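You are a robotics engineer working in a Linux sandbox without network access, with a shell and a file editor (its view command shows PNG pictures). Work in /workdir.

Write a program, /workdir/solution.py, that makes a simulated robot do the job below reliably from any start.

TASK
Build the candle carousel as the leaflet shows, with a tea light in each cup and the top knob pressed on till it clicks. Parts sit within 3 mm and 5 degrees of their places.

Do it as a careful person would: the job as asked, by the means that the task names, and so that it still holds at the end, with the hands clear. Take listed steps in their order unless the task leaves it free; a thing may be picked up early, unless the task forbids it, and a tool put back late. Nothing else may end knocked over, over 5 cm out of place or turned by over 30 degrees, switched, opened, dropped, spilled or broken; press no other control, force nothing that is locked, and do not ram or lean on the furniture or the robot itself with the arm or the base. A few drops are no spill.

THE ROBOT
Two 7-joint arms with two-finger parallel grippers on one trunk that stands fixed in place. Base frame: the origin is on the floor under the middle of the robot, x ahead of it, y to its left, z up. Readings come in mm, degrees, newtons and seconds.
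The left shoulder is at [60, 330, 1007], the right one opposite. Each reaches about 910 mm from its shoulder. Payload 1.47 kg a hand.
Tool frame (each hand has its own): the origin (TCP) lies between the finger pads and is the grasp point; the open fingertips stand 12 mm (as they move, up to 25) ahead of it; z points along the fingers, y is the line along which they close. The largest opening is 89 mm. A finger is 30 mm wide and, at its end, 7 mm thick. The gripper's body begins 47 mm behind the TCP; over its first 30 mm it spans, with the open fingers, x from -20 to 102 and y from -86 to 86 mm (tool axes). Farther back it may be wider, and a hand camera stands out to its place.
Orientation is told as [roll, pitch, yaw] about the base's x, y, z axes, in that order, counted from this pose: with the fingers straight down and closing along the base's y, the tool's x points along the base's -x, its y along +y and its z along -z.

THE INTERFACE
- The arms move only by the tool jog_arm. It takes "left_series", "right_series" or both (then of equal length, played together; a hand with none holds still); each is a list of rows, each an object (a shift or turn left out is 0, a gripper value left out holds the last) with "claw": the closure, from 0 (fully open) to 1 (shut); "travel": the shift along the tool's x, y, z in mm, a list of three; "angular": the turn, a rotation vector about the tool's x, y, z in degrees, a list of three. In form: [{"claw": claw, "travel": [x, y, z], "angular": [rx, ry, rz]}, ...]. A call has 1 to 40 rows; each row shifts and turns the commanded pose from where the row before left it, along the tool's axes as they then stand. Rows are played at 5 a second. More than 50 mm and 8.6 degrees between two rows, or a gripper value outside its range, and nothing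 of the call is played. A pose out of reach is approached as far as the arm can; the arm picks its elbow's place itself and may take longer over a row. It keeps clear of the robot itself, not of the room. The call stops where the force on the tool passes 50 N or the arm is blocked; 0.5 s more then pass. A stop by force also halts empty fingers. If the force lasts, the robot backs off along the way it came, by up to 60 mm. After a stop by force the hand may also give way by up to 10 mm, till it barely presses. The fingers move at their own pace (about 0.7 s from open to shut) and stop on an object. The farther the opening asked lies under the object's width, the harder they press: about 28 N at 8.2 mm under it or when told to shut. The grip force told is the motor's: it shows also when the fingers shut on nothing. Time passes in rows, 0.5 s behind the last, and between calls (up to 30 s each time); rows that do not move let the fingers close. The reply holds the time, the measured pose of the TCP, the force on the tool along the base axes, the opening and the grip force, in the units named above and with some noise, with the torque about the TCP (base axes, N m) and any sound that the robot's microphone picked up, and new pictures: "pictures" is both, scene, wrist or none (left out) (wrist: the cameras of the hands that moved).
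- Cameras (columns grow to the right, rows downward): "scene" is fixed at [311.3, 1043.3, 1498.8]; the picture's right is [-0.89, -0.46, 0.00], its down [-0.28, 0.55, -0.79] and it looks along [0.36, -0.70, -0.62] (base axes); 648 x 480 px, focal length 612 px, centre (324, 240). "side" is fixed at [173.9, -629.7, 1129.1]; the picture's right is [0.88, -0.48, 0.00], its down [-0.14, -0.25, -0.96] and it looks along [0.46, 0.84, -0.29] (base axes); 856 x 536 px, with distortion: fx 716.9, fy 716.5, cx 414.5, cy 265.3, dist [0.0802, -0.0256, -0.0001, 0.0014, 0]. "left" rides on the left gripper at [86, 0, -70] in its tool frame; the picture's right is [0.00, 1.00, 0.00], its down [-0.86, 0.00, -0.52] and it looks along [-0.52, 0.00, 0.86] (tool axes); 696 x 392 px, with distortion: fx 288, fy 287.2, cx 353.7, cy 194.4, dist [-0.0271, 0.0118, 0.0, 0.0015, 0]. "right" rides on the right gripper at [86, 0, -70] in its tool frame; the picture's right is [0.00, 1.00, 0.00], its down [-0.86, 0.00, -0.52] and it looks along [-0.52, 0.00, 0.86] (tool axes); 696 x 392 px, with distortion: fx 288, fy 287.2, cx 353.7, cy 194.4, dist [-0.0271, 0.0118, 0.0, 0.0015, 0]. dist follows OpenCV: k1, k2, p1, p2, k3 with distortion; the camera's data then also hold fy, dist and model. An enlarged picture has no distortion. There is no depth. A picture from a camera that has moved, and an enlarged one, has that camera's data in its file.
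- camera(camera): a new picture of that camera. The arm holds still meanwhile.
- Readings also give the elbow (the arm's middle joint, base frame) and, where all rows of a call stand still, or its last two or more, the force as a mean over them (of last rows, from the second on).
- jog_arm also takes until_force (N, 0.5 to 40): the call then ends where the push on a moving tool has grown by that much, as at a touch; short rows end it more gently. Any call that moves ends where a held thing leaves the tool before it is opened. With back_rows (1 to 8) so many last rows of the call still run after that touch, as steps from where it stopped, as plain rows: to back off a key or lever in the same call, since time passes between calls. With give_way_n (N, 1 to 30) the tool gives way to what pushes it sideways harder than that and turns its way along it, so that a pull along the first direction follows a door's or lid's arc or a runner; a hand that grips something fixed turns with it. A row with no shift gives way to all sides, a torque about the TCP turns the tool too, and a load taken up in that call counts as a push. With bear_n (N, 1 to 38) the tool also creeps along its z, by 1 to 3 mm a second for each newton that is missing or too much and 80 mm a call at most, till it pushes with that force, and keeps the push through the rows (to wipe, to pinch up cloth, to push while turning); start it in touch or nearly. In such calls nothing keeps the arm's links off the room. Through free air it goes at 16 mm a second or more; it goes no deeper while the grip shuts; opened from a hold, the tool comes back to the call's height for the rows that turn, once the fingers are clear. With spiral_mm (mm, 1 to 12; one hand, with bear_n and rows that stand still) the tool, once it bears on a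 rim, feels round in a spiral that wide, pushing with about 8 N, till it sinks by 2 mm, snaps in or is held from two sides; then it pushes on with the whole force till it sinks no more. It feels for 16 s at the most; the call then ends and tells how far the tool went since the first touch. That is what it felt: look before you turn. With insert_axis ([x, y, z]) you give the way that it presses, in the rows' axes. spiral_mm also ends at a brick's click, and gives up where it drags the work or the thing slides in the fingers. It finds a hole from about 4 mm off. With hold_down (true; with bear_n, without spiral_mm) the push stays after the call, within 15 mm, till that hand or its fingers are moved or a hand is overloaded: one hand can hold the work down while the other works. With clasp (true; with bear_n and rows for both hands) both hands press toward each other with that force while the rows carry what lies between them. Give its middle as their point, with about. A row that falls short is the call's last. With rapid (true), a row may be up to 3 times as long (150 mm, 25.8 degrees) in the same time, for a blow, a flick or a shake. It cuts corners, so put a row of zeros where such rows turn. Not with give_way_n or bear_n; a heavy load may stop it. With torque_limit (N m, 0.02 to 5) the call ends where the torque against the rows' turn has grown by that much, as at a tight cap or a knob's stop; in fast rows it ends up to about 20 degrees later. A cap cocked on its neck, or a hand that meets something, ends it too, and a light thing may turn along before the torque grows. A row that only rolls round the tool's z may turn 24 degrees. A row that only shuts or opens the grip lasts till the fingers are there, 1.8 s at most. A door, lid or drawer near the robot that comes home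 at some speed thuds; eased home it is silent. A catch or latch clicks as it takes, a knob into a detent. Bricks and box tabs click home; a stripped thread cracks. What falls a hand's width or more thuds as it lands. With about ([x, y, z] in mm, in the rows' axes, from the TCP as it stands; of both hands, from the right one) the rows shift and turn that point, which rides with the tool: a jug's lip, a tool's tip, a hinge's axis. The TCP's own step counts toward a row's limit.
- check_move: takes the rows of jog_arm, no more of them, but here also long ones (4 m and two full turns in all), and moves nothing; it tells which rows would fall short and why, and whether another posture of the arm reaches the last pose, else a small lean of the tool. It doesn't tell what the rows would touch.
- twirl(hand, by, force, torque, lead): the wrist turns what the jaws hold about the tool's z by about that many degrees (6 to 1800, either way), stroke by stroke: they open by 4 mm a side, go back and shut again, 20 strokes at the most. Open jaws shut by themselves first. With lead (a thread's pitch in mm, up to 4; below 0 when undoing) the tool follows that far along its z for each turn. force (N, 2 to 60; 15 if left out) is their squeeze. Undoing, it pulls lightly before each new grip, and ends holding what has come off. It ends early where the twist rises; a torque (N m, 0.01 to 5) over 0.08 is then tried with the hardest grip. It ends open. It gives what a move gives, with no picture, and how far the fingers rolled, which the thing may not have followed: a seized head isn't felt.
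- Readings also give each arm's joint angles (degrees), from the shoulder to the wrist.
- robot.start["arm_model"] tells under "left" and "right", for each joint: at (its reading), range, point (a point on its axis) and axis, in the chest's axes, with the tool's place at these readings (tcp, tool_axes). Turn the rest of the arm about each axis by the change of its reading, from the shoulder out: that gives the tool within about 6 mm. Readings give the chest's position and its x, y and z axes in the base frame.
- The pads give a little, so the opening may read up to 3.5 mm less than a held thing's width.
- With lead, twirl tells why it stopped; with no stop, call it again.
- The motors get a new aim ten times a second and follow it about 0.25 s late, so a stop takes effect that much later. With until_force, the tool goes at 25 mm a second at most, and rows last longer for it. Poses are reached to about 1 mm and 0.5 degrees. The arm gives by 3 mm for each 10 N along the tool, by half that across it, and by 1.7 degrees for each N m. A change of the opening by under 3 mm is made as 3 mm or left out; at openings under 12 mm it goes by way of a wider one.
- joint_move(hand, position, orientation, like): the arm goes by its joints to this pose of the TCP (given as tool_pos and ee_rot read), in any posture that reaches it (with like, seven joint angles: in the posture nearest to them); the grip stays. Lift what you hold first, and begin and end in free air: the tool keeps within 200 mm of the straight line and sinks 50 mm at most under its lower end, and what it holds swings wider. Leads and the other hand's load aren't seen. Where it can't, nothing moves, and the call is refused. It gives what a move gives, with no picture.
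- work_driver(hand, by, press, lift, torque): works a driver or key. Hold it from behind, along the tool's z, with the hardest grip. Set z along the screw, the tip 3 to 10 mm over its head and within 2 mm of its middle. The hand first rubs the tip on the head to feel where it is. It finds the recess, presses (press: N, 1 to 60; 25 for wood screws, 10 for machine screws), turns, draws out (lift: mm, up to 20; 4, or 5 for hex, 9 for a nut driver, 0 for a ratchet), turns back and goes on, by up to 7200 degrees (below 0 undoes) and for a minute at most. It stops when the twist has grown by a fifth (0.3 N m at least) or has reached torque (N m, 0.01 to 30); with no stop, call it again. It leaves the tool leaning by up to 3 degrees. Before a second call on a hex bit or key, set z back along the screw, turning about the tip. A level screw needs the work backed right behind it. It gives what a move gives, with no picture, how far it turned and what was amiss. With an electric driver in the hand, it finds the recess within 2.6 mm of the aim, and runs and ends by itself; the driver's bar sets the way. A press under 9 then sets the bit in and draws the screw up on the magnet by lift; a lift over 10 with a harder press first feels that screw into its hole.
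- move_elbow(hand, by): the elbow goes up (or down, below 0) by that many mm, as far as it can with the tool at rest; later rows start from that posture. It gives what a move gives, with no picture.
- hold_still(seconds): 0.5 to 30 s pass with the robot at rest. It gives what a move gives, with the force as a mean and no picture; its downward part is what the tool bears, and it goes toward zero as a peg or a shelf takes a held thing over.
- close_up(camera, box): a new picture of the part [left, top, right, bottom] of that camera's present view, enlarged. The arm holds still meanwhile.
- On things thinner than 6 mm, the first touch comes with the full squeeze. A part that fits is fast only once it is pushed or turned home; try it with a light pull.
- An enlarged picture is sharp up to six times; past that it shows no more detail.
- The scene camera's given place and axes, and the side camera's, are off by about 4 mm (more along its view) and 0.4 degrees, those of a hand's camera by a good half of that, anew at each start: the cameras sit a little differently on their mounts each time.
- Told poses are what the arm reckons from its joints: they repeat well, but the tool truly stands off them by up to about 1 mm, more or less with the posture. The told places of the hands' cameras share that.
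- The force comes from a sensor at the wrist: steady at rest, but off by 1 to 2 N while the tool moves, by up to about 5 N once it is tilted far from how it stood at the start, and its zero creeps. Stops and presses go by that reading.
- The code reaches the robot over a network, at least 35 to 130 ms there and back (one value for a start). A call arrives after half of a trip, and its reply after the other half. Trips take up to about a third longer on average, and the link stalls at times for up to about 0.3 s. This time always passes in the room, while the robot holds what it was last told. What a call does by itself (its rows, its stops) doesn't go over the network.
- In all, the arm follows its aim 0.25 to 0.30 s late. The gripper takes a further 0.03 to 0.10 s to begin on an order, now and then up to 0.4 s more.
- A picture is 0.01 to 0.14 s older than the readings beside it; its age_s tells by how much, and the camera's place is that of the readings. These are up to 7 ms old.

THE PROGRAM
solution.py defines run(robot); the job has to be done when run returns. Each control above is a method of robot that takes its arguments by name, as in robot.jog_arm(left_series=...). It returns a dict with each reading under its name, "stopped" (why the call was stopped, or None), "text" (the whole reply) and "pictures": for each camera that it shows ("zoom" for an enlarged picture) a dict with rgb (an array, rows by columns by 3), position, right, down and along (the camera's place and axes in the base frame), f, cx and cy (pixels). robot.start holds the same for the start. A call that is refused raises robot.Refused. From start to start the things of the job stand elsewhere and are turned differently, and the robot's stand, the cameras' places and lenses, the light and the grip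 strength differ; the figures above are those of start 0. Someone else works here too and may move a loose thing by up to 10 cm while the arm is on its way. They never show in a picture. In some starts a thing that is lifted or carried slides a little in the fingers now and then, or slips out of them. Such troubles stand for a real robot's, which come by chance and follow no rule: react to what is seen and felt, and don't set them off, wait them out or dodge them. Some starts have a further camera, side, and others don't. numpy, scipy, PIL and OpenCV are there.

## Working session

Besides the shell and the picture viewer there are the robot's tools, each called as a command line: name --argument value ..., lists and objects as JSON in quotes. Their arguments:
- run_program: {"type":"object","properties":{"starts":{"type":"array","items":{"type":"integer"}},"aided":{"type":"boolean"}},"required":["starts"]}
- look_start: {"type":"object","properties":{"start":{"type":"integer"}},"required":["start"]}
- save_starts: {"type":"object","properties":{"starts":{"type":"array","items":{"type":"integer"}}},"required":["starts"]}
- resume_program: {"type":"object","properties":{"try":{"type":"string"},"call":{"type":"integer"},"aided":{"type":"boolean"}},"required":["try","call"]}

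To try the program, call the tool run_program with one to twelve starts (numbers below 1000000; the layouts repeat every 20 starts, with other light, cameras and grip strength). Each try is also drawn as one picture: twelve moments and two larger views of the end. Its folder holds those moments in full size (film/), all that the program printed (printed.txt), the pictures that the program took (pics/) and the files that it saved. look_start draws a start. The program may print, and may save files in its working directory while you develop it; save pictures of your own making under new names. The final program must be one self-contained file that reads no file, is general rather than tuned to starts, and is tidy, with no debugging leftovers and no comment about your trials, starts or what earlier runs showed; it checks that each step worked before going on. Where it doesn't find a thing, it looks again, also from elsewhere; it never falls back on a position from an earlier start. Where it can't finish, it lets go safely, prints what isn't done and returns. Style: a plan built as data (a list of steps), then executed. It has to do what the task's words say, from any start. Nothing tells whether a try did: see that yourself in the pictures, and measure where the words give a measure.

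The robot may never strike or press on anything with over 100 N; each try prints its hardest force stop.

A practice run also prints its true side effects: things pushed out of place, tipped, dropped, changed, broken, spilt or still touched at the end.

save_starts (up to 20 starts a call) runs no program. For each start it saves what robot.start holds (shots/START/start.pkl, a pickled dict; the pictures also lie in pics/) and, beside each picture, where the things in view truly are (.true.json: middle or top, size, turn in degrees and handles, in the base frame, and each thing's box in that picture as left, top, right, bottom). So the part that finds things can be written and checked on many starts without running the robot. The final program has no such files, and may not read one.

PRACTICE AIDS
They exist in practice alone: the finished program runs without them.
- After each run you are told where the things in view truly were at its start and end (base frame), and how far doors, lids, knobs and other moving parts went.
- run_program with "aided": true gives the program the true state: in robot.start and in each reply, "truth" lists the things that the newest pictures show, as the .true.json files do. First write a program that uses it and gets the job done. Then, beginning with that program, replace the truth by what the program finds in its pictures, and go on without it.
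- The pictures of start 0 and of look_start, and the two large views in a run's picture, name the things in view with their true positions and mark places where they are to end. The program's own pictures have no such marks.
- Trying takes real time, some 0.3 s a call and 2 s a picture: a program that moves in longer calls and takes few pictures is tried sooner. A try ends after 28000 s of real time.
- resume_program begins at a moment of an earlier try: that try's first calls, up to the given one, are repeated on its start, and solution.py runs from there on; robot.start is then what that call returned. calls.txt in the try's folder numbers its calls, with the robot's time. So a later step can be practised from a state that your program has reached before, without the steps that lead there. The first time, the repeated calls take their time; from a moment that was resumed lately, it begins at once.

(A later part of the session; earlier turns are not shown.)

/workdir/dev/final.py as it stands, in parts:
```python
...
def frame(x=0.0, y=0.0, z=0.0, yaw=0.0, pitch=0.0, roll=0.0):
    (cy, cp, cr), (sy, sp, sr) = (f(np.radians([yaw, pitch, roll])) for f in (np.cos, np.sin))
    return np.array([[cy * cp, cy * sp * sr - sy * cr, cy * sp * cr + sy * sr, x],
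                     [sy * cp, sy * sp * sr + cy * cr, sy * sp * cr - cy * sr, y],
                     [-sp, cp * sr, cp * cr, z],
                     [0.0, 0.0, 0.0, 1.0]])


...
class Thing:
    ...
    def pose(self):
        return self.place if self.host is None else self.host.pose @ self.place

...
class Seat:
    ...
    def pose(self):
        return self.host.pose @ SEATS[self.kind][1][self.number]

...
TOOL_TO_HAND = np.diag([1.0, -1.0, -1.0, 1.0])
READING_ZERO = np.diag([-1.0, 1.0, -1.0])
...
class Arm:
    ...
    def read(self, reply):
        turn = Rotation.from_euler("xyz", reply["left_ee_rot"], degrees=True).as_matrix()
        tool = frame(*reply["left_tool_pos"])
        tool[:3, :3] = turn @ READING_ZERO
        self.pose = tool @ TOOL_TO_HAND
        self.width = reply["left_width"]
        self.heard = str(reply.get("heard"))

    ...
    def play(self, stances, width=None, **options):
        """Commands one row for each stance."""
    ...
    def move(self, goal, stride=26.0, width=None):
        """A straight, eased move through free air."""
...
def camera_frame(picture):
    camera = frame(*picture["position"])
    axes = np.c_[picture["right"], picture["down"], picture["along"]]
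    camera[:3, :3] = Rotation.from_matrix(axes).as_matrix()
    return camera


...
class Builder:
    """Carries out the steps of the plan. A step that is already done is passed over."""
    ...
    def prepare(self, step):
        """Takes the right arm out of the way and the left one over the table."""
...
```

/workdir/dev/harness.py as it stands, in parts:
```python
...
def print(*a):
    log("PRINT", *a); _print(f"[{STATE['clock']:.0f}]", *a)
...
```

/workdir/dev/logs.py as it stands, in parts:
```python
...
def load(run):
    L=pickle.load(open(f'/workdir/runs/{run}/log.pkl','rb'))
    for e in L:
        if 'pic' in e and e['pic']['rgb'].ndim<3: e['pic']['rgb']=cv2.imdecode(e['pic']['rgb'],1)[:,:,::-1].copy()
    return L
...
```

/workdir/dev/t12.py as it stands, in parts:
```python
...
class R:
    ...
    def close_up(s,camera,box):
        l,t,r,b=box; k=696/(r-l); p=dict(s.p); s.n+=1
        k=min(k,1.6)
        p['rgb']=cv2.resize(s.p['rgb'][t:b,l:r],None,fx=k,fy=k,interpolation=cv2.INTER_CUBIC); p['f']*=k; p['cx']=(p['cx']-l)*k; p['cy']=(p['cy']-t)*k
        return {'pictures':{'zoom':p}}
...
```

run_program --starts '[20,21]' --aided true

```text
start 20: the program ran to its end; ended at 727 s after 537 calls; force stops 0; side effects: cc cup1 is still touched; picture: runs/015_start20/film.png
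truly, at the start (base frame, mm): carousel post middle [795.0, 95.0, 823.0], turned -90.0 degrees; wooden tree middle [795.0, 17.0, 760.0], turned -90.0 degrees; wooden tree middle [795.0, -47.0, 760.0], turned -90.0 degrees; candle cup middle [705.0, 100.0, 732.0], turned -90.0 degrees; tea light middle [615.0, 100.0, 734.0], turned -90.0 degrees; candle cup middle [705.0, 25.0, 732.0], turned -90.0 degrees; tea light middle [615.0, 25.0, 734.0], turned -90.0 degrees; candle cup middle [705.0, -50.0, 732.0], turned -90.0 degrees; tea light middle [615.0, -50.0, 734.0], turned -90.0 degrees; candle cup middle [705.0, -125.0, 732.0], turned -90.0 degrees; tea light middle [615.0, -125.0, 734.0], turned -90.0 degrees; fan hub middle [695.0, 605.0, 745.0], turned -90.0 degrees; fan blade middle [618.0, 395.0, 742.0], turned 0.0 degrees; fan blade middle [618.0, 463.0, 742.0], turned 0.0 degrees; fan blade middle [618.0, 531.0, 742.0], turned 0.0 degrees; fan blade middle [748.0, 395.0, 742.0], turned 0.0 degrees
truly, at the end (base frame, mm): carousel post middle [726.0, 251.0, 827.0], turned -82.0 degrees; wooden tree middle [726.0, 177.0, 766.0], turned -56.0 degrees; wooden tree middle [726.0, 325.0, 766.0], turned -112.0 degrees; candle cup middle [770.0, 206.0, 745.0], turned 35.0 degrees; tea light middle [615.0, 100.0, 734.0], turned -90.0 degrees; candle cup middle [768.0, 296.0, 759.0], turned 43.0 degrees; tea light middle [615.0, 25.0, 734.0], turned -90.0 degrees; candle cup middle [705.0, -50.0, 732.0], turned -90.0 degrees; tea light middle [615.0, -50.0, 734.0], turned -90.0 degrees; candle cup middle [706.0, -125.0, 732.0], turned -90.0 degrees; tea light middle [616.0, -125.0, 734.0], turned -90.0 degrees; fan hub middle [695.0, 605.0, 745.0], turned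 -90.0 degrees; fan blade middle [619.0, 395.0, 742.0], turned 0.0 degrees; fan blade middle [619.0, 463.0, 742.0], turned 0.0 degrees; fan blade middle [619.0, 531.0, 742.0], turned 0.0 degrees; fan blade middle [749.0, 395.0, 742.0], turned 0.0 degrees
[261] fit cup 2: left hand out of reach, approached as far as the arm can
[365] fit cup 2: the cup does not go into its seat
[455] fit cup 2: the cup does not go into its seat
[546] fit cup 2: the cup does not go into its seat
[637] fit cup 2: the cup does not go into its seat
[726] fit cup 2: the cup does not go into its seat
[726] Not done: fit cup 2, fit cup 3, fit cup 4, fit tea light 1, fit tea light 2, fit tea light 3, fit tea light 4, fit hub 1, fit blade 1, fit blade 2, fit blade 3, fit blade 4, fit blade 5, fit blade 6, fit knob 1, press knob 1, inspect, withdraw

start 21: the program ran to its end; ended at 359 s after 239 calls; force stops 0; side effects: cc light1 is still touched; picture: runs/015_start21/film.png
truly, at the start (base frame, mm): carousel post middle [795.0, 95.0, 823.0], turned -90.0 degrees; wooden tree middle [795.0, 17.0, 760.0], turned -90.0 degrees; wooden tree middle [795.0, -47.0, 760.0], turned -90.0 degrees; candle cup middle [705.0, 100.0, 732.0], turned -90.0 degrees; tea light middle [615.0, 100.0, 734.0], turned -90.0 degrees; candle cup middle [705.0, 25.0, 732.0], turned -90.0 degrees; tea light middle [615.0, 25.0, 734.0], turned -90.0 degrees; candle cup middle [705.0, -50.0, 732.0], turned -90.0 degrees; tea light middle [615.0, -50.0, 734.0], turned -90.0 degrees; candle cup middle [705.0, -125.0, 732.0], turned -90.0 degrees; tea light middle [615.0, -125.0, 734.0], turned -90.0 degrees; fan hub middle [695.0, 605.0, 745.0], turned -90.0 degrees; fan blade middle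 [618.0, 395.0, 742.0], turned 0.0 degrees; fan blade middle [618.0, 463.0, 742.0], turned 0.0 degrees; fan blade middle [618.0, 531.0, 742.0], turned 0.0 degrees; fan blade middle [748.0, 395.0, 742.0], turned 0.0 degrees
truly, at the end (base frame, mm): carousel post middle [726.0, 250.0, 827.0], turned -76.0 degrees; wooden tree middle [725.0, 176.0, 766.0], turned -52.0 degrees; wooden tree middle [727.0, 324.0, 766.0], turned -91.0 degrees; candle cup middle [771.0, 205.0, 745.0], turned 30.0 degrees; tea light middle [771.0, 206.0, 748.0], turned 2.0 degrees; candle cup middle [771.0, 294.0, 745.0], turned -61.0 degrees; tea light middle [615.0, 24.0, 779.0], turned -90.0 degrees; candle cup middle [680.0, 205.0, 745.0], turned -63.0 degrees; tea light middle [615.0, -50.0, 734.0], turned -90.0 degrees; candle cup middle [681.0, 296.0, 745.0], turned -38.0 degrees; tea light middle [615.0, -125.0, 734.0], turned -90.0 degrees; fan hub middle [695.0, 605.0, 745.0], turned -90.0 degrees; fan blade middle [618.0, 395.0, 742.0], turned 0.0 degrees; fan blade middle [618.0, 463.0, 742.0], turned 0.0 degrees; fan blade middle [618.0, 531.0, 742.0], turned 0.0 degrees; fan blade middle [748.0, 395.0, 742.0], turned 0.0 degrees
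[359] fit tea light 2: no free way for the hand
[359] fit tea light 2: no free way for the hand
[359] fit tea light 2: no free way for the hand
[359] fit tea light 2: no free way for the hand
[359] fit tea light 2: no free way for the hand
[359] fit tea light 2: no free way for the hand
[359] Not done: fit tea light 2, fit tea light 3, fit tea light 4, fit hub 1, fit blade 1, fit blade 2, fit blade 3, fit blade 4, fit blade 5, fit blade 6, fit knob 1, press knob 1, inspect, withdraw
```

```bash
cd /workdir/runs; grep -v "see#.*search" 015_start20/out.txt | cut -c1-230 | head -120
```

```text
[   7.6 #4] mount shift [-2.9  1.2 -4.5] told [85.3 -0.4 70.6]
[   7.6 #4]     route to [ 599.9  280.1 1006.8    0.    31.     0. ] [14.] 0.0s
[  10.0 #9]     see#2 find_base base q=0.76 at [725.3 251.1 744.8] lean 0.1 d [ 0.   0.1  0.   0.1 -0.1  0. ]
[  10.0 #32] PICK post [797.   94.4 739.7] (26,)
[  10.0 #32]     route to [787.8  97.3 960.8 -17.7  26.    0. ] [14.] 0.1s
[  47.6 #35]     see#26 pick post q=0.62 at [795.8  96.3 740.7] lean 0.1 d [-1.7  1.5  1.   0.  -0.2 -0. ] truth-mine [-0.3 -1.5 -1.2] tilt 0
[  53.3 #37]     lower 8 N met False z 871.7 gap -0.1 side [-0.4  0.1] F [-0.3  0.3  0.1] w 42.9
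[  53.3 #38]     see#27 pick post q=0.65 at [795.6  96.4 740.9] lean 0.1 d [-0.2  0.   0.2 -0.  -0.1 -0. ] truth-mine [-0.1 -1.5 -1.4] tilt 0
[  55.3 #39]     grip 6.0 -> 14.8 F 22.4
[  58.1 #42]     see#28 pick post held q=0.63 at [795.7  97.3 788.5] lean 1.0 d [ 0.1  1.1  2.5 -0.3  1.   0. ] truth-mine [ 0.2 -1.1 -1. ] tilt 1
[  58.1 #42]     route to [713.8 252.4 895.5  -7.   26.9   0.4] [10.] 0.2s
[  61.6 #44]     see#29 peek post held q=0.66 at [724.3 253.2 767.6] lean 0.5 d [ 0.2  1.6  0.4  0.3  0.2 -0. ] truth-mine [-0.8 -1.  -1.1] tilt 1
[  61.6 #45]     see#30 peek base q=0.78 at [725.5 251.3 744.5] lean 0.2 d [ 0.1  0.2 -0.3  0.1 -0.  -0.1]
[  61.6 #45]   INSERT post [713.8 252.7 873.   -7.   27.1   0.4]
[  68.5 #48]     lower 5 N met True z 873.3 gap 0.3 side [ 1.  -0.5] F [ 0.1 -0.2  0.5] w 14.8
[  68.5 #48]   INSERTED post
[  72.0 #51]     see#31 release base q=0.78 at [725.6 251.7 744.8] lean 0.2 d [ 0.1  0.4  0.2  0.1 -0.   0. ]
[  72.0 #52]     see#32 release post q=0.67 at [725.4 252.2 745. ] lean 0.1 d [-0.2  0.4  0.3 -0.2  0.1 -0. ] seat-off [-0.2  0.5  0.3] lean 0.3 yaw 0.0 truth-mine [-0.2 -1.2 -1.5] tilt 0
[  72.0 #52] PICK tree [795.9  17.6 738.4] (28,)
[  72.0 #52]     route to [791.8  19.3 834.9 -23.   28.    0. ] [14. 14.] 0.2s
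[  79.6 #56]     see#33 pick tree q=0.54 at [795.6  18.4 738.9] lean 0.0 d [-0.6  0.6  0.6 -0.   0.  -0. ] truth-mine [-0.  -1.5 -1.4] tilt 0
[  84.2 #58]     lower 8 N met False z 769.7 gap -0.7 side [-0.3 -0.6] F [-0.5  0.   0.1] w 41.6
[  84.2 #59]     see#34 pick tree q=0.64 at [795.8  18.5 739. ] lean 0.0 d [ 0.1  0.1  0.1 -0.  -0.  -0. ] truth-mine [-0.1 -1.7 -1.5] tilt 0
[  86.2 #60]     grip 17.0 -> 26.0 F 27.9
[  89.1 #63]     see#35 pick tree held q=0.58 at [796.1  18.8 784.5] lean 0.7 d [ 0.1  1.3 -0.1 -0.6  0.1  0. ] truth-mine [-0.7 -1.4 -1. ] tilt 1
[  89.1 #63]     route to [720.9 176.5 797.9  10.4  27.9   1.1] [11.] 0.2s
[  92.4 #65]     see#36 peek tree held q=0.6 at [726.  179.8 766.4] lean 0.4 d [ 1.   1.7 -0.1  0.3 -0.1  0.1] truth-mine [-0.3 -1.6 -0.9] tilt 0
[  92.4 #66]     see#37 peek base q=0.75 at [725.6 251.9 744.2] lean 0.2 d [ 0.1  0.1 -0.6 -0.   0.  -0.1]
[  92.4 #66]   INSERT tree [720.8 176.7 775.5  10.5  27.8   1.1]
[  97.3 #69]     lower 5 N met True z 784.8 gap 9.3 side [-0.4 -0.6] F [-0.4  0.1  0. ] w 26.0
[ 100.5 #70]     lower 10 N met True z 776.3 gap 0.8 side [-0.7 -0.5] F [-0.4 -0.9  1.1] w 26.0
[ 100.5 #70]   INSERTED tree
[ 103.5 #73]     see#38 release base q=0.75 at [725.5 251.9 744.4] lean 0.2 d [-0.1  0.1  0.2  0.   0.   0.1]
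[ 103.5 #74]     see#39 release tree q=0.6 at [725.4 178.8 744.9] lean 0.1 d [ 0.2  0.9  0.8 -0.3  0.  -0. ] seat-off [0.  0.9 0.8] lean 0.3 yaw -0.0 truth-mine [-0.7 -1.7 -1.4] tilt 0
[ 103.5 #74] PICK tree [796.  -46.9 738. ] (28,)
[ 103.5 #74]     route to [792.1 -44.9 834.5 -27.1  28.    0. ] [11.2] 0.1s
[ 109.1 #77]     see#40 pick tree q=0.55 at [795.7 -45.6 738.6] lean 0.1 d [-0.9  1.1  0.6 -0.1 -0.1 -0. ] truth-mine [ 0.  -1.6 -1.1] tilt 0
[ 113.8 #79]     lower 8 N met False z 770.4 gap 0.3 side [0.  0.3] F [-0.3 -0.1  0. ] w 41.6
[ 113.8 #80]     see#41 pick tree q=0.65 at [795.7 -45.5 738.8] lean 0.0 d [-0.   0.1  0.2 -0.   0.   0. ] truth-mine [ 0.  -1.7 -1.3] tilt 0
[ 115.3 #81]     grip 17.0 -> 26.5 F 23.3
[ 118.2 #84]     see#42 pick tree held q=0.6 at [796.1 -45.4 784. ] lean 4.8 d [ 0.3  0.2  0.8 -4.8  0.1  0. ] truth-mine [-0.3 -1.6 -0.4] tilt 5
[ 118.2 #84]     route to [721.  327.  797.7 -38.9  27.8   5.8] [14. 11.] 0.8s
[ 125.3 #87]     see#43 peek tree held q=0.61 at [728.  327.6 766.9] lean 0.4 d [0.3 0.8 0.5 0.2 0.1 0. ] truth-mine [-0.3 -1.  -0.4] tilt 0
[ 125.3 #88]     see#44 peek base q=0.75 at [725.2 251.9 744.3] lean 0.2 d [-0.3 -0.2 -0.1  0.   0.   0.2]
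[ 125.3 #88]   INSERT tree [720.4 327.1 775.7 -38.9  27.8   5.8]
[ 130.2 #91]     lower 5 N met True z 785.5 gap 9.8 side [0.9 0.1] F [-0.5 -0.2  0. ] w 26.5
[ 132.2 #92]     lower 10 N met True z 784.5 gap 8.8 side [ 2.1 -0.5] F [-1.1 -0.7  0.5] w 26.0
[ 133.7 #93]   JAMMED tree
[ 133.7 #93]     route to [720.4 327.  797.7 -38.9  27.8   5.8] [9.9] 0.2s
[ 134.7 #95]     see#45 peek tree held q=0.57 at [725.  328.1 767.2] lean 6.9 d [-1.5  1.6  0.9  1.9  6.4 -0. ] truth-mine [ 0.1 -0.9 -0.6] tilt 7
[ 134.7 #96]     see#46 peek base q=0.74 at [725.4 252.  744.3] lean 0.2 d [ 0.1  0.2 -0.1  0.   0.   0. ]
[ 134.7 #96]   INSERT tree [719.6 328.8 774.6 -37.7  34.1   3.7]
[ 140.3 #99]     lower 5 N met True z 783.6 gap 9.0 side [ 0.5 -0.7] F [-0.8 -0.5  0.4] w 26.0
[ 142.3 #100]     lower 10 N met True z 783.4 gap 8.8 side [ 0.7 -1.1] F [-0.6 -1.4  0.5] w 25.5
[ 143.7 #101]   JAMMED tree
[ 143.7 #101]     route to [720.3 329.9 796.6 -49.7  34.1   3.7] [9.7] 0.2s
[ 145.3 #103]     see#47 peek tree held q=0.56 at [726.  328.2 768.1] lean 3.6 d [-0.5  1.6  0.7  0.9  3.3  0. ] truth-mine [ 0.4 -1.  -0.6] tilt 4
[ 145.3 #104]     see#48 peek base q=0.74 at [725.5 251.8 744.1] lean 0.2 d [ 0.1 -0.  -0.2  0.  -0.  -0.1]
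[ 145.3 #104]   INSERT tree [720.7 330.  773.6 -49.2  37.3   2.8]
[ 150.3 #107]     lower 5 N met True z 783.0 gap 9.4 side [-0.3 -0.5] F [-0.5 -0.3  0.1] w 25.5
[ 152.2 #108]     lower 10 N met True z 782.6 gap 9.0 side [ 0.5 -0.3] F [-0.5 -0.3  0. ] w 25.5
[ 153.4 #109]   JAMMED tree
[ 153.4 #109]     route to [720.4 331.  795.6 -53.2  37.3   2.8] [10.9] 0.0s
[ 154.3 #111]     see#49 peek tree held q=0.52 at [725.8 328.1 766.2] lean 4.3 d [-1.4  1.5  0.5  0.5  4.2  0.1] truth-mine [ 0.1 -0.9 -0.6] tilt 4
[ 154.3 #112]     see#50 peek base q=0.75 at [725.2 252.  744.2] lean 0.2 d [-0.3 -0.1  0.1 -0.  -0.1  0. ]
[ 154.3 #112]   INSERT tree [719.7 333.3 772.9 -52.9  41.3   2.4]
[ 159.6 #115]     lower 5 N met True z 782.7 gap 9.8 side [ 0.5 -0.8] F [-0.7 -0.9  0.4] w 25.5
[ 161.4 #116]     lower 10 N met True z 782.3 gap 9.4 side [ 0.8 -0.9] F [-1.3 -0.9  0.4] w 25.5
[ 162.6 #117]   JAMMED tree
[ 162.6 #117]     route to [720.  332.6 794.9 -56.9  41.3   2.4] [10.3] 0.0s
[ 163.5 #119]     see#51 peek tree held q=0.52 at [725.3 326.9 766.7] lean 0.4 d [-0.5  1.3  0.6  0.3  0.3 -0.1] truth-mine [ 0.4 -0.7 -1.2] tilt 0
[ 163.5 #120]     see#52 peek base q=0.76 at [725.2 251.9 744.1] lean 0.1 d [ 0.1 -0.1 -0.1 -0.1 -0.1 -0.1]
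[ 163.5 #120]   INSERT tree [719.2 331.7 772.6 -56.8  41.5   2.3]
[ 169.8 #123]     lower 5 N met True z 773.0 gap 0.4 side [0.3 0.1] F [-0.7 -0.8  0.8] w 25.5
[ 169.8 #123]   INSERTED tree
[ 172.9 #126]     see#53 release base q=0.74 at [725.3 251.9 744.1] lean 0.1 d [ 0.  0.  0.  0. -0. -0.]
[ 172.9 #127]     see#54 release tree q=0.55 at [725.8 326.  744.6] lean 0.1 d [ 0.2  0.4  0.4 -0.2  0.   0. ] seat-off [0.5 0.1 0.4] lean 0.2 yaw -0.0 truth-mine [ 0.4 -1.3 -1.1] tilt 0
[ 172.9 #127] PICK cup [705.6 101.  726.7] (12,)
[ 172.9 #127]     route to [707.4  98.8 803.3 -51.5  12.    0. ] [12.6 14. ] 1.0s
[ 183.6 #131]     see#55 pick cup q=0.64 at [705.6 101.2 726.3] lean 0.1 d [-0.2  0.1 -0.4 -0.  -0.  -0. ] truth-mine [ 0.6 -1.2 -0.8] tilt 0
[ 186.8 #133]     lower 8 N met False z 757.4 gap -0.5 side [0.  0.2] F [-0.2 -0.3 -0.1] w 60.3
[ 186.8 #134]     see#56 pick cup q=0.63 at [705.8 101.2 726.6] lean 0.1 d [ 0.1  0.2  0.3 -0.   0.1  0. ] truth-mine [ 0.5 -1.4 -1.1] tilt 0
[ 188.8 #135]     grip 33.5 -> 42.4 F 22.2
[ 191.7 #138]     see#57 pick cup held q=0.61 at [706.9 101.2 771.8] lean 0.2 d [ 0.3  1.1 -0.5 -0.1  0.1 -0. ] truth-mine [ 0.4 -1.4 -0.3] tilt 0
[ 191.7 #138]     route to [770.9 209.2 796.1  74.   12.2   0.2] [14.   9.8] 3.1s
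[ 204.3 #141]     see#58 peek cup held q=0.59 at [770.  208.9 765.9] lean 0.3 d [ 1.4  0.9  0.7  0.1  0.2 -0. ] truth-mine [-1.9 -0.5 -0.4] tilt 0
[ 204.3 #142]     see#59 peek base q=0.74 at [725.  252.6 744.1] lean 0.2 d [ 0.6  0.5 -0.   0.1 -0.  -0.1]
[ 204.3 #142]   INSERT cup [770.5 209.5 770.2  74.   12.5   0.2]
[ 210.0 #145]     lower 5 N met True z 770.9 gap 0.7 side [-0.8  0.2] F [ 0.3 -0.9  0.5] w 42.4
[ 210.0 #145]   INSERTED cup
[ 212.5 #148]     see#60 release base q=0.77 at [725.1 252.5 744.1] lean 0.2 d [-0.1 -0.1 -0.   0.  -0.  -0. ]
[ 212.5 #149]     see#61 release cup q=0.7 at [769.3 207.9 739.9] lean 0.3 d [ 0.4  0.8  1.  -0.2  0.5 -0. ] seat-off [-0.6  0.6  1. ] lean 0.5 yaw -0.0 truth-mine [-1.7 -1.2 -1.4] tilt 0
[ 212.5 #149] PICK cup [705.5  26.1 726.9] (0,)
[ 212.5 #149]     route to [705.5  26.1 801.4 -25.2   0.    0. ] [10.3 14. ] 0.8s
[ 225.2 #153]     see#62 pick cup q=0.64 at [705.7  26.5 726.4] lean 0.1 d [ 0.   0.4 -0.5 -0.   0.  -0. ] truth-mine [-0.  -1.7 -0.9] tilt 0
[ 228.5 #155]     lower 8 N met False z 756.2 gap 0.2 side [0.6 0.4] F [-0.2 -0.3  0.1] w 60.3
[ 228.5 #156]     see#63 pick cup q=0.59 at [705.8  26.5 726.4] lean 0.2 d [ 0.1  0.1  0.  -0.   0.2  0. ] truth-mine [-0.1 -1.7 -0.9] tilt 0
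[ 230.1 #157]     grip 33.5 -> 42.9 F 23.3
[ 233.0 #160]     see#64 pick cup held q=0.59 at [705.   27.9 771.4] lean 0.7 d [-0.6  1.3 -0.  -0.1  0.5 -0.1] truth-mine [ 0.3 -0.9  0.1] tilt 0
[ 233.0 #160]     route to [771.  297.4 793.5   9.6   0.5   0.4] [14.  14.  14.   8.5] 5.0s
[ 246.7 #165]     see#65 peek cup held q=0.53 at [771.2 299.3 764.5] lean 0.2 d [ 1.3  1.3  1.3 -0.  -0.  -0. ] truth-mine [-0.4 -1.3  0. ] tilt 1
[ 246.7 #166]     see#66 peek base q=0.66 at [725.8 252.5 744. ] lean 0.1 d [ 0.8 -0.1 -0.1 -0.1  0.2 -0.1]
[ 246.7 #166]   INSERT cup [771.9 297.2 768.1   9.6   0.5   0.6]
[ 252.7 #169]     lower 5 N met True z 772.1 gap 4.0 side [0.2 0.2] F [-0.5 -0.4  0. ] w 42.9
[ 254.7 #170]     lower 10 N met True z 770.7 gap 2.6 side [ 0.2 -0.3] F [-0.1 -0.2 -0.1] w 42.9
[ 256.2 #171]   JAMMED cup
[ 256.2 #171]     route to [771.9 297.2 793.1   9.6   0.5   0.6] [6.1] 0.4s
[ 258.1 #173]     see#67 peek cup held q=0.51 at [771.5 298.8 764.3] lean 6.2 d [ 1.2  1.2  1.2  1.1 -6.1  0. ] truth-mine [-0.1 -1.6  0.3] tilt 7
[ 258.1 #174]     see#68 peek base q=0.67 at [725.8 252.4 743.8] lean 0.2 d [-0.1 -0.  -0.2 -0.1  0.1 -0. ]
[ 258.1 #174]   INSERT cup [774.4 297.9 766.8   9.5  -5.6  -0.3]
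[ 261.1 #175] PRINT fit cup 2: left hand out of reach, approached as far as the arm can
[ 261.1 #175]     route to [770.  300.4 791.8 105.5  -5.6  -0.3] [ 9.2 12.   7. ] 2.2s
[ 271.9 #179]     see#69 peek cup held q=0.47 at [770.1 297.7 763.8] lean 0.3 d [ 1.   0.4 -0.1  0.5 -0.1 -0.1] truth-mine [-0.9 -0.6 -0.3] tilt 0
[ 271.9 #180]     see#70 peek base q=0.62 at [724.8 252.3 743.2] lean 0.1 d [ 0.2  1.  -0.6 -0.2  0.1  0.2]
[ 271.9 #180]   INSERT cup [768.8 300.3 766.3 105.4  -5.6  -0.6]
[ 277.4 #183]     lower 5 N met True z 769.3 gap 3.0 side [-0.4 -0.2] F [-0.1 -0.3  0.6] w 42.9
[ 279.3 #184]     lower 10 N met True z 769.2 gap 2.9 side [-0.5 -0.4] F [-0.3 -0.3  0.9] w 42.9
[ 280.9 #185]   JAMMED cup
[ 280.9 #185]     route to [768.8 300.3 791.3 105.4  -5.6  -0.6] [9.8] 0.2s
[ 282.5 #187]     see#71 peek cup held q=0.48 at [769.3 297.9 763.3] lean 0.2 d [ 1.2  0.3 -0.1  0.1 -0.1 -0.1] truth-mine [-1.  -0.5  0.2] tilt 1
```

```bash
cd /workdir/runs; grep -v "see#.*search" 015_start21/out.txt | cut -c1-230 | tail -75
```

```text
[ 207.2 #141]     lower 8 N met False z 756.0 gap -0.1 side [-0.4  0. ] F [-0.1 -0.1  0. ] w 60.5
[ 207.2 #142]     see#59 pick cup q=0.61 at [705.2  24.5 726.7] lean 0.1 d [-0.2 -0.2  0.1 -0.   0.1  0. ] truth-mine [-0.4  0.4 -1.2] tilt 0
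[ 209.1 #143]     grip 33.5 -> 42.9 F 23.6
[ 212.0 #146]     see#60 pick cup held q=0.61 at [704.9  24.  771.1] lean 0.6 d [-0.3 -1.2 -0.6 -0.1  0.5  0.1] truth-mine [-0.3  0.9 -0.5] tilt 0
[ 212.0 #146]     route to [771.7 294.1 795.1   8.9   0.6   0.1] [14.  13.7  7.8] 5.4s
[ 226.1 #150]     see#61 peek cup held q=0.53 at [770.9 292.5 764.7] lean 0.3 d [ 0.2 -1.5  0.3 -0.   0.   0. ] truth-mine [ 0.2  0.4 -0.2] tilt 0
[ 226.1 #151]     see#62 peek base q=0.69 at [726.2 249.1 744.1] lean 0.3 d [-0.  -0.2 -0.5 -0.1  0.1 -0.1]
[ 226.1 #151]   INSERT cup [771.8 293.7 769.4   8.9   0.6   0.3]
[ 231.3 #154]     lower 5 N met True z 773.2 gap 3.8 side [0.2 0.3] F [-0.3  0.3  0.2] w 42.4
[ 233.4 #155]     lower 10 N met True z 770.2 gap 0.8 side [0.7 1. ] F [0.2 1.3 0.1] w 42.4
[ 233.4 #155]   INSERTED cup
[ 235.8 #158]     see#63 release base q=0.68 at [726.7 249.5 744.1] lean 0.3 d [ 0.6  0.3  0.  -0.1  0.1 -0.2]
[ 235.8 #159]     see#64 release cup q=0.61 at [772.2 293.9 739.5] lean 0.3 d [ 0.  -0.2  0.6 -0.3 -0.4 -0. ] seat-off [ 0.1 -0.2  0.6] lean 0.5 yaw -0.0 truth-mine [-1.1  0.3 -1. ] tilt 0
[ 235.8 #159] PICK cup [706.7 -49.  727.6] (8,)
[ 235.8 #159]     route to [708.3 -50.  803.7 -30.4   8.    0. ] [ 6.8 14.  13.8] 0.4s
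[ 247.5 #164]     see#65 pick cup q=0.64 at [705.2 -50.6 726.2] lean 0.1 d [-0.4 -2.1 -1.4  0.  -0.1  0. ] truth-mine [-0.5  0.4 -0.7] tilt 0
[ 250.6 #166]     lower 8 N met False z 757.1 gap -0.2 side [ 0.2 -0.5] F [ 0.4 -0.3  0. ] w 60.5
[ 250.6 #167]     see#66 pick cup q=0.63 at [705.2 -50.5 726.8] lean 0.1 d [-0.1  0.1  0.5 -0.   0.1  0. ] truth-mine [-0.4  0.4 -1.3] tilt 0
[ 252.6 #168]     grip 33.5 -> 42.9 F 24.0
[ 255.6 #171]     see#67 pick cup held q=0.64 at [704.7 -51.6 771. ] lean 0.5 d [-0.3 -0.6 -0.4 -0.   0.4  0. ] truth-mine [-0.1  0.7 -0.5] tilt 0
[ 255.6 #171]     route to [683.8 204.6 795.5  -3.5   8.3   0.4] [14. 14.] 0.3s
[ 260.6 #174]     see#68 peek cup held q=0.58 at [680.9 204.  764.5] lean 0.1 d [ 0.4 -0.7  0.5  0.1 -0.   0. ] truth-mine [-0.  1. -0.] tilt 0
[ 260.6 #175]     see#69 peek base q=0.77 at [726.1 249.4 744.5] lean 0.1 d [-0.7 -0.1  0.4  0.1 -0.2  0.2]
[ 260.6 #175]   INSERT cup [683.4 204.3 770.7  -3.5   8.3   0.4]
[ 265.5 #178]     lower 5 N met True z 773.7 gap 3.0 side [0.1 0.6] F [-0.1  0.4  0.1] w 42.9
[ 267.4 #179]     lower 10 N met True z 772.0 gap 1.3 side [-0.6  0.6] F [-0.7  0.3  0.7] w 42.9
[ 267.4 #179]   INSERTED cup
[ 269.9 #182]     see#70 release base q=0.82 at [726.5 249.3 744.5] lean 0.2 d [ 0.4 -0.1 -0.   0.1  0.1 -0.2]
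[ 269.9 #183]     see#71 release cup q=0.6 at [680.9 204.1 739.6] lean 0.3 d [-0.2 -0.6  0.3 -0.3 -0.4 -0. ] seat-off [-0.2 -0.6  0.3] lean 0.5 yaw 0.0 truth-mine [-1.   0.8 -1.1] tilt 0
[ 269.9 #183] PICK cup [ 706.9 -123.7  727.7] (20,)
[ 269.9 #183]     route to [ 706.8 -123.7  805.2  -35.    20.     0. ] [14. 14.] 0.3s
[ 280.1 #187]     see#72 pick cup q=0.64 at [ 705.8 -125.4  726.8] lean 0.0 d [-0.  -2.  -0.8 -0.   0.1 -0. ] truth-mine [-0.8 -0.2 -1.3] tilt 0
[ 283.4 #189]     lower 8 N met False z 759.0 gap -0.3 side [-0.7 -0.5] F [ 0.  -0.2  0.2] w 59.9
[ 283.4 #190]     see#73 pick cup q=0.62 at [ 705.  -125.6  726.7] lean 0.1 d [-0.5 -0.6 -0.1 -0.   0.   0. ] truth-mine [-0.3  0.5 -1.2] tilt 0
[ 285.3 #191]     grip 33.5 -> 42.9 F 24.6
[ 288.1 #194]     see#74 pick cup held q=0.64 at [ 704.9 -127.   771.9] lean 0.2 d [ 0.3 -1.1 -0.5 -0.1  0.   0.1] truth-mine [-0.5  0.9 -0.4] tilt 0
[ 288.1 #194]     route to [681.6 294.6 798.1  16.9  20.   -0. ] [14.  13.9] 0.9s
[ 295.2 #197]     see#75 peek cup held q=0.61 at [683.2 293.7 765.4] lean 0.3 d [ 0.3 -1.3  0.5  0.1 -0.   0.1] truth-mine [-0.1  0.3  0.1] tilt 0
[ 295.2 #198]     see#76 peek base q=0.78 at [726.6 249.6 744.6] lean 0.3 d [ 0.2  0.2  0.1  0.  -0.   0.1]
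[ 295.2 #198]   INSERT cup [681.6 294.8 773.2  16.9  19.9  -0.1]
[ 300.1 #201]     lower 5 N met True z 776.5 gap 3.3 side [0.2 0.5] F [-0.3  0.2 -0.5] w 42.9
[ 302.0 #202]     lower 10 N met True z 774.0 gap 0.8 side [0.1 0.3] F [-0.7  0.1  0. ] w 42.9
[ 302.0 #202]   INSERTED cup
[ 304.4 #205]     see#77 release base q=0.8 at [726.4 249.7 744.4] lean 0.3 d [-0.1  0.2 -0.3 -0.  -0.   0.3]
[ 304.4 #206]     see#78 release cup q=0.61 at [681.8 295.1 739.5] lean 0.7 d [ 0.4  0.2 -0.1  0.1  0.6  0. ] seat-off [ 0.4  0.3 -0.1] lean 0.6 yaw -0.0 truth-mine [-0.5  1.1 -1. ] tilt 0
[ 304.4 #206] PICK tea light [616.4 100.2 728. ] (12,)
[ 304.4 #206]     route to [618.8  99.2 808.6 -22.4  12.    0. ] [12.8 14. ] 0.3s
[ 313.8 #210]     see#79 pick tea light q=0.69 at [615.3  99.3 727.2] lean 0.1 d [-0.6 -1.2 -0.7  0.1  0.1 -0. ] truth-mine [-0.6  0.5 -1.2] tilt 0
[ 316.6 #212]     lower 8 N met False z 763.2 gap 0.4 side [-0.2  0.1] F [0. 0. 0.] w 54.8
[ 316.6 #213]     see#80 pick tea light q=0.69 at [615.2  99.5 727.7] lean 0.1 d [-0.2  0.1  0.5  0.   0.1 -0. ] truth-mine [-0.4  0.4 -1.7] tilt 0
[ 318.8 #214]     grip 28.6 -> 37.5 F 22.0
[ 321.7 #217]     see#81 pick tea light held q=0.65 at [614.8  98.  771.4] lean 0.9 d [-0.1 -1.2 -0.4 -0.6 -0.9  0. ] truth-mine [-0.1  0.9 -1.4] tilt 0
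[ 321.7 #217]     route to [768.9 196.8 811.5  69.7  11.3   0.6] [14.   8.7] 1.6s
[ 330.2 #220]     see#82 peek tea light held q=0.71 at [766.9 193.5 774.7] lean 1.5 d [-0.6 -0.7  0.4  0.8  1.4  0.1] truth-mine [-0.   1.1 -0.7] tilt 1
[ 330.2 #221]     see#83 peek cup q=0.63 at [771.7 205.3 740.2] lean 0.3 d [ 0.6 -0.1  1.1  0.   0.   0. ] seat-off [0.3 0.5 1.1] lean 0.0 yaw 0.0 truth-mine [-0.5  0.6 -1.7] tilt 0
[ 330.2 #221]   INSERT tea light [772.8 208.  778.8  69.9  12.6  -0. ]
[ 335.4 #224]     lower 5 N met False z 781.5 gap 0.2 side [0.1 0.1] F [ 0.  -0.2 -0.2] w 37.5
[ 335.4 #224]   INSERTED tea light
[ 337.8 #227]     see#84 release cup q=0.82 at [771.9 205.2 740.3] lean 0.3 d [ 0.  -0.2  0.1  0.   0.   0. ] seat-off [0.6 0.5 1.2] lean 0.1 yaw 0.0 truth-mine [-0.5  0.8 -1.8] tilt 0
[ 337.8 #228]     see#85 release tea light q=0.7 at [772.  205.5 742.7] lean 1.6 d [ 0.3  0.1  0.9 -0.4  1.8  0. ] seat-off [0.1 0.3 0.9] lean 1.9 yaw -0.0 truth-mine [-0.1  1.1 -2.7] tilt 0
[ 337.8 #228] PICK tea light [616.6  25.2 727.7] (0,)
[ 337.8 #228]     route to [616.6  25.2 806.3 -28.7   0.    0. ] [ 5.4 14. ] 0.2s
[ 350.8 #232]     see#86 pick tea light q=0.71 at [615.5  24.3 727.2] lean 0.1 d [-0.5 -1.2 -0.5  0.1  0.1 -0. ] truth-mine [-0.8  0.3 -1.2] tilt 0
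[ 353.7 #234]     lower 8 N met False z 761.0 gap 0.2 side [-0.   0.2] F [ 0.1 -0.1 -0.3] w 55.1
[ 353.7 #235]     see#87 pick tea light q=0.68 at [615.5  24.2 727.1] lean 0.1 d [ 0.  -0.1 -0.1 -0.   0.1  0. ] truth-mine [-0.8  0.5 -1.1] tilt 0
[ 355.7 #236]     grip 28.6 -> 37.3 F 22.3
[ 358.6 #239]     see#88 pick tea light held q=0.64 at [614.7  24.  771.4] lean 0.4 d [-0.5 -0.8 -0.9 -0.3 -0.6  0. ] truth-mine [-0.2  0.9 -0.4] tilt 0
[ 358.6 #239] PRINT fit tea light 2: no free way for the hand
[ 358.6 #239] PRINT fit tea light 2: no free way for the hand
[ 358.6 #239] PRINT fit tea light 2: no free way for the hand
[ 358.6 #239] PRINT fit tea light 2: no free way for the hand
[ 358.6 #239] PRINT fit tea light 2: no free way for the hand
[ 358.6 #239] PRINT fit tea light 2: no free way for the hand
[ 358.6 #239] PRINT Not done: fit tea light 2, fit tea light 3, fit tea light 4, fit hub 1, fit blade 1, fit blade 2, fit blade 3, fit blade 4, fit blade 5, fit blade 6, fit knob 1, press knob 1, inspect, withdraw
[ 358.6 #239] END cpu 118
```

```bash
cd /workdir/dev; cat > t14.py <<'E'
from off import *
def pose_of(r):
    turn = Rotation.from_euler("xyz", r["left_ee_rot"], degrees=True).as_matrix()
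    tool = frame(*r["left_tool_pos"]); tool[:3, :3] = turn @ READING_ZERO
    return tool @ TOOL_TO_HAND
def six(M): return np.r_[M[:3,3],Rotation.from_matrix(M[:3,:3]@R0.T).as_rotvec(degrees=True)]
R0=None
for r in RUNS[:12]:
    n=int(r.split('start')[1]); st=pickle.load(open(f'/workdir/shots/{n}/start.pkl','rb'))
    M0=inverse(pose_of(st))@camera_frame(st['pictures']['left'])
    if R0 is None: R0=M0[:3,:3]; print(M0, st['pictures']['left']['right'].tolist(), st['pictures']['left']['position'].tolist(), st['left_tool_pos'], st['left_ee_rot'])
    D=np.array([six(inverse(e['hand'])@camera_frame(e['pic'])) for e in raw(r) if e['tag'][0]!='scene'])
    print(r,'start',six(M0),'mean',D.mean(0),'sd',D.std(0))
e=raw(RUNS[3]); 
for x in e[4:24]: print(x['tag'],six(inverse(x['hand'])@camera_frame(x['pic'])), x['pic']['position'].tolist())
E
python t14.py
```

```text
[[-0.   -0.86 -0.52 86.2 ]
 [-1.    0.    0.   -0.1 ]
 [-0.    0.52 -0.86 70.7 ]
 [ 0.    0.    0.    1.  ]] [0.0004, 1.0, -0.0001] [174.7, 676.7, 1145.1] [260.9, 676.6, 1074.4] [0.0, 0.0, 0.0]
011_start0 start [86.2 -0.1 70.7  0.   0.   0. ] mean [85.32  0.1  70.8  -0.03 -0.06 -0.  ] sd [0.26 0.44 0.21 0.04 0.04 0.03]
012_start1 start [86.   -0.65 70.6  -0.03 -0.    0.04] mean [85.61  0.43 70.59  0.03 -0.02 -0.01] sd [0.29 0.19 0.25 0.03 0.04 0.03]
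012_start2 start [85.92  0.8  70.55  0.02 -0.02  0.11] mean [85.65 -0.49 70.68 -0.   -0.03  0.08] sd [0.32 0.23 0.28 0.04 0.03 0.03]
013_start3 start [86.38 -0.1  70.75  0.08 -0.06  0.06] mean [85.25  0.02 70.75 -0.07 -0.03  0.04] sd [0.27 0.38 0.19 0.04 0.05 0.04]
013_start4 start [85.4  -0.7  70.6   0.03  0.01  0.07] mean [85.77  0.47 70.66  0.   -0.07  0.05] sd [0.35 0.35 0.22 0.03 0.04 0.03]
013_start5 start [85.5   0.9  70.7   0.05 -0.09  0.04] mean [85.79 -0.53 70.69 -0.02  0.01  0.06] sd [0.41 0.36 0.21 0.05 0.05 0.03]
013_start6 start [86.38  0.4  70.75 -0.05 -0.04  0.11] mean [85.38 -0.32 70.79  0.04 -0.08  0.1 ] sd [0.31 0.4  0.21 0.06 0.04 0.03]
013_start7 start [86.12  0.07 70.75  0.09  0.02 -0.02] mean [85.43 -0.04 70.71 -0.06 -0.09 -0.  ] sd [0.15 0.21 0.2  0.03 0.05 0.03]
014_start8 start [85.1  -0.3  70.6  -0.05 -0.02 -0.06] mean [85.98  0.07 70.48  0.02 -0.03 -0.07] sd [0.3  0.31 0.26 0.05 0.05 0.03]
014_start9 start [85.66 -0.57 70.6  -0.04 -0.05  0.  ] mean [85.8   0.36 70.63  0.   -0.02  0.  ] sd [0.39 0.32 0.26 0.04 0.04 0.03]
014_start10 start [85.5   0.5  70.5  -0.1  -0.01  0.01] mean [85.9  -0.25 70.53  0.03 -0.05 -0.04] sd [0.31 0.31 0.23 0.05 0.06 0.03]
014_start11 start [85.1   0.12 70.2   0.06 -0.03  0.15] mean [86.04  0.09 70.56 -0.02 -0.02  0.12] sd [0.33 0.35 0.25 0.05 0.05 0.03]
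('hover', 1) [85.27 -0.23 70.92 -0.05 -0.02  0.07] [828.0, 82.0, 1063.0]
('gripped', 1) [85.14 -0.01 70.96 -0.04 -0.06  0.06] [827.7, 83.9, 972.6]
('held', 1) [85.11  0.92 70.39 -0.11 -0.01  0.07] [758.6, 245.1, 999.2]
('host', 0) [85.08  0.82 70.29 -0.13 -0.    0.07] [758.6, 245.0, 999.1]
('seated', 1) [85.27 -0.03 70.72 -0.05 -0.01  0.06] [758.6, 244.5, 976.1]
('placed', 1) [85.21  0.07 70.64 -0.05 -0.03  0.05] [758.7, 245.0, 1064.3]
('hover', 2) [85.51 -0.17 71.19 -0.07 -0.04  0.06] [830.0, 2.8, 937.2]
('gripped', 2) [85.31 -0.26 70.73 -0.05 -0.09  0.07] [829.3, 2.5, 872.2]
('held', 2) [85.55  0.31 70.77 -0.12 -0.03  0.08] [760.4, 185.8, 900.9]
('host', 0) [85.55  0.31 70.77 -0.12 -0.03  0.07] [760.4, 185.8, 900.9]
('seated', 2) [85.33  0.36 70.78 -0.14 -0.04  0.06] [760.7, 186.0, 878.2]
('placed', 2) [85.16  0.1  70.98 -0.05 -0.06  0.05] [761.0, 186.1, 943.0]
('hover', 3) [85.43 -0.45 70.92 -0.06 -0.02  0.08] [828.8, -63.8, 937.3]
('gripped', 3) [85.47 -0.31 70.9  -0.09 -0.07  0.08] [828.4, -63.9, 872.2]
('held', 3) [85.63 -0.39 70.81 -0.12 -0.04  0.04] [756.3, 304.6, 900.0]
('host', 0) [85.7  -0.53 71.01 -0.11 -0.04  0.04] [756.2, 304.5, 900.2]
('seated', 3) [85.25  0.11 70.79 -0.09 -0.06  0.01] [756.8, 303.8, 878.4]
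('placed', 3) [85.19 -0.88 70.83 -0.08 -0.08  0.  ] [756.4, 303.4, 942.6]
('hover', 6) [85.1  -0.38 70.89 -0.1  -0.13  0.05] [753.3, 46.8, 889.4]
('gripped', 6) [85.33 -0.44 70.95 -0.11 -0.12  0.04] [753.3, 46.8, 844.7]
```

```bash
cd /workdir/dev; cat final.py > ../solution.py; cat >> ../solution.py <<'E'

np.set_printoptions(precision=2, suppress=True, linewidth=200)
def run(robot):
    b = Builder(robot); arm = b.arm
    b.prepare(None)
    NOM = b.eye.told_mount.copy(); NOM[:3, 3] = [85.7, 0, 70.65]
    r = robot.close_up(camera="left", box=[300, 100, 440, 180]); print([k for k in r])
    def cam():
        p = robot.close_up(camera="left", box=[300, 100, 440, 180])["pictures"]["zoom"]
        return (camera_frame(p) @ inverse(NOM))[:3, 3]
    def probe(tag):
        g = arm.aim[:3, 3].copy(); out = [arm.pose[:3, 3] - g, cam() - g]
        for _ in range(2):
            arm.read(robot.hold_still(seconds=0.5)); out.append(arm.pose[:3, 3] - g)
        out.append(cam() - g)
        print(tag, 'jog', out[0], 'cam', out[1], 'hold', out[2], out[3], 'cam', out[4])
    for s in ([690, 100, 900, 0, 20, 0], [690, 350, 900, 0, 20, 0], [690, 350, 880, 0, 20, 0], [640, 250, 900, 70, 12, 0], [640, 250, 880, 70, 12, 0], [640, 450, 900, -70, 12, 0], [640, 350, 880, 0, 28, 0]):
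        arm.move(np.array(s, float)); probe(s)
    s = arm.stance; o = arm.pose[:3, 3].copy()
    for ax in (0, 1):
        out = []
        for k in range(1, 13):
            s[ax] += 0.25; arm.play([s]); out.append(arm.pose[:3, 3] - s[:3])
        print('steps', ax); print(np.array(out).T)
    out = []
    for k in range(14):
        s[2] -= 1.5; arm.play([s]); out.append(arm.pose[:3, 3] - s[:3])
    print('down'); print(np.array(out).T)
E
```

```text
(no output)
```

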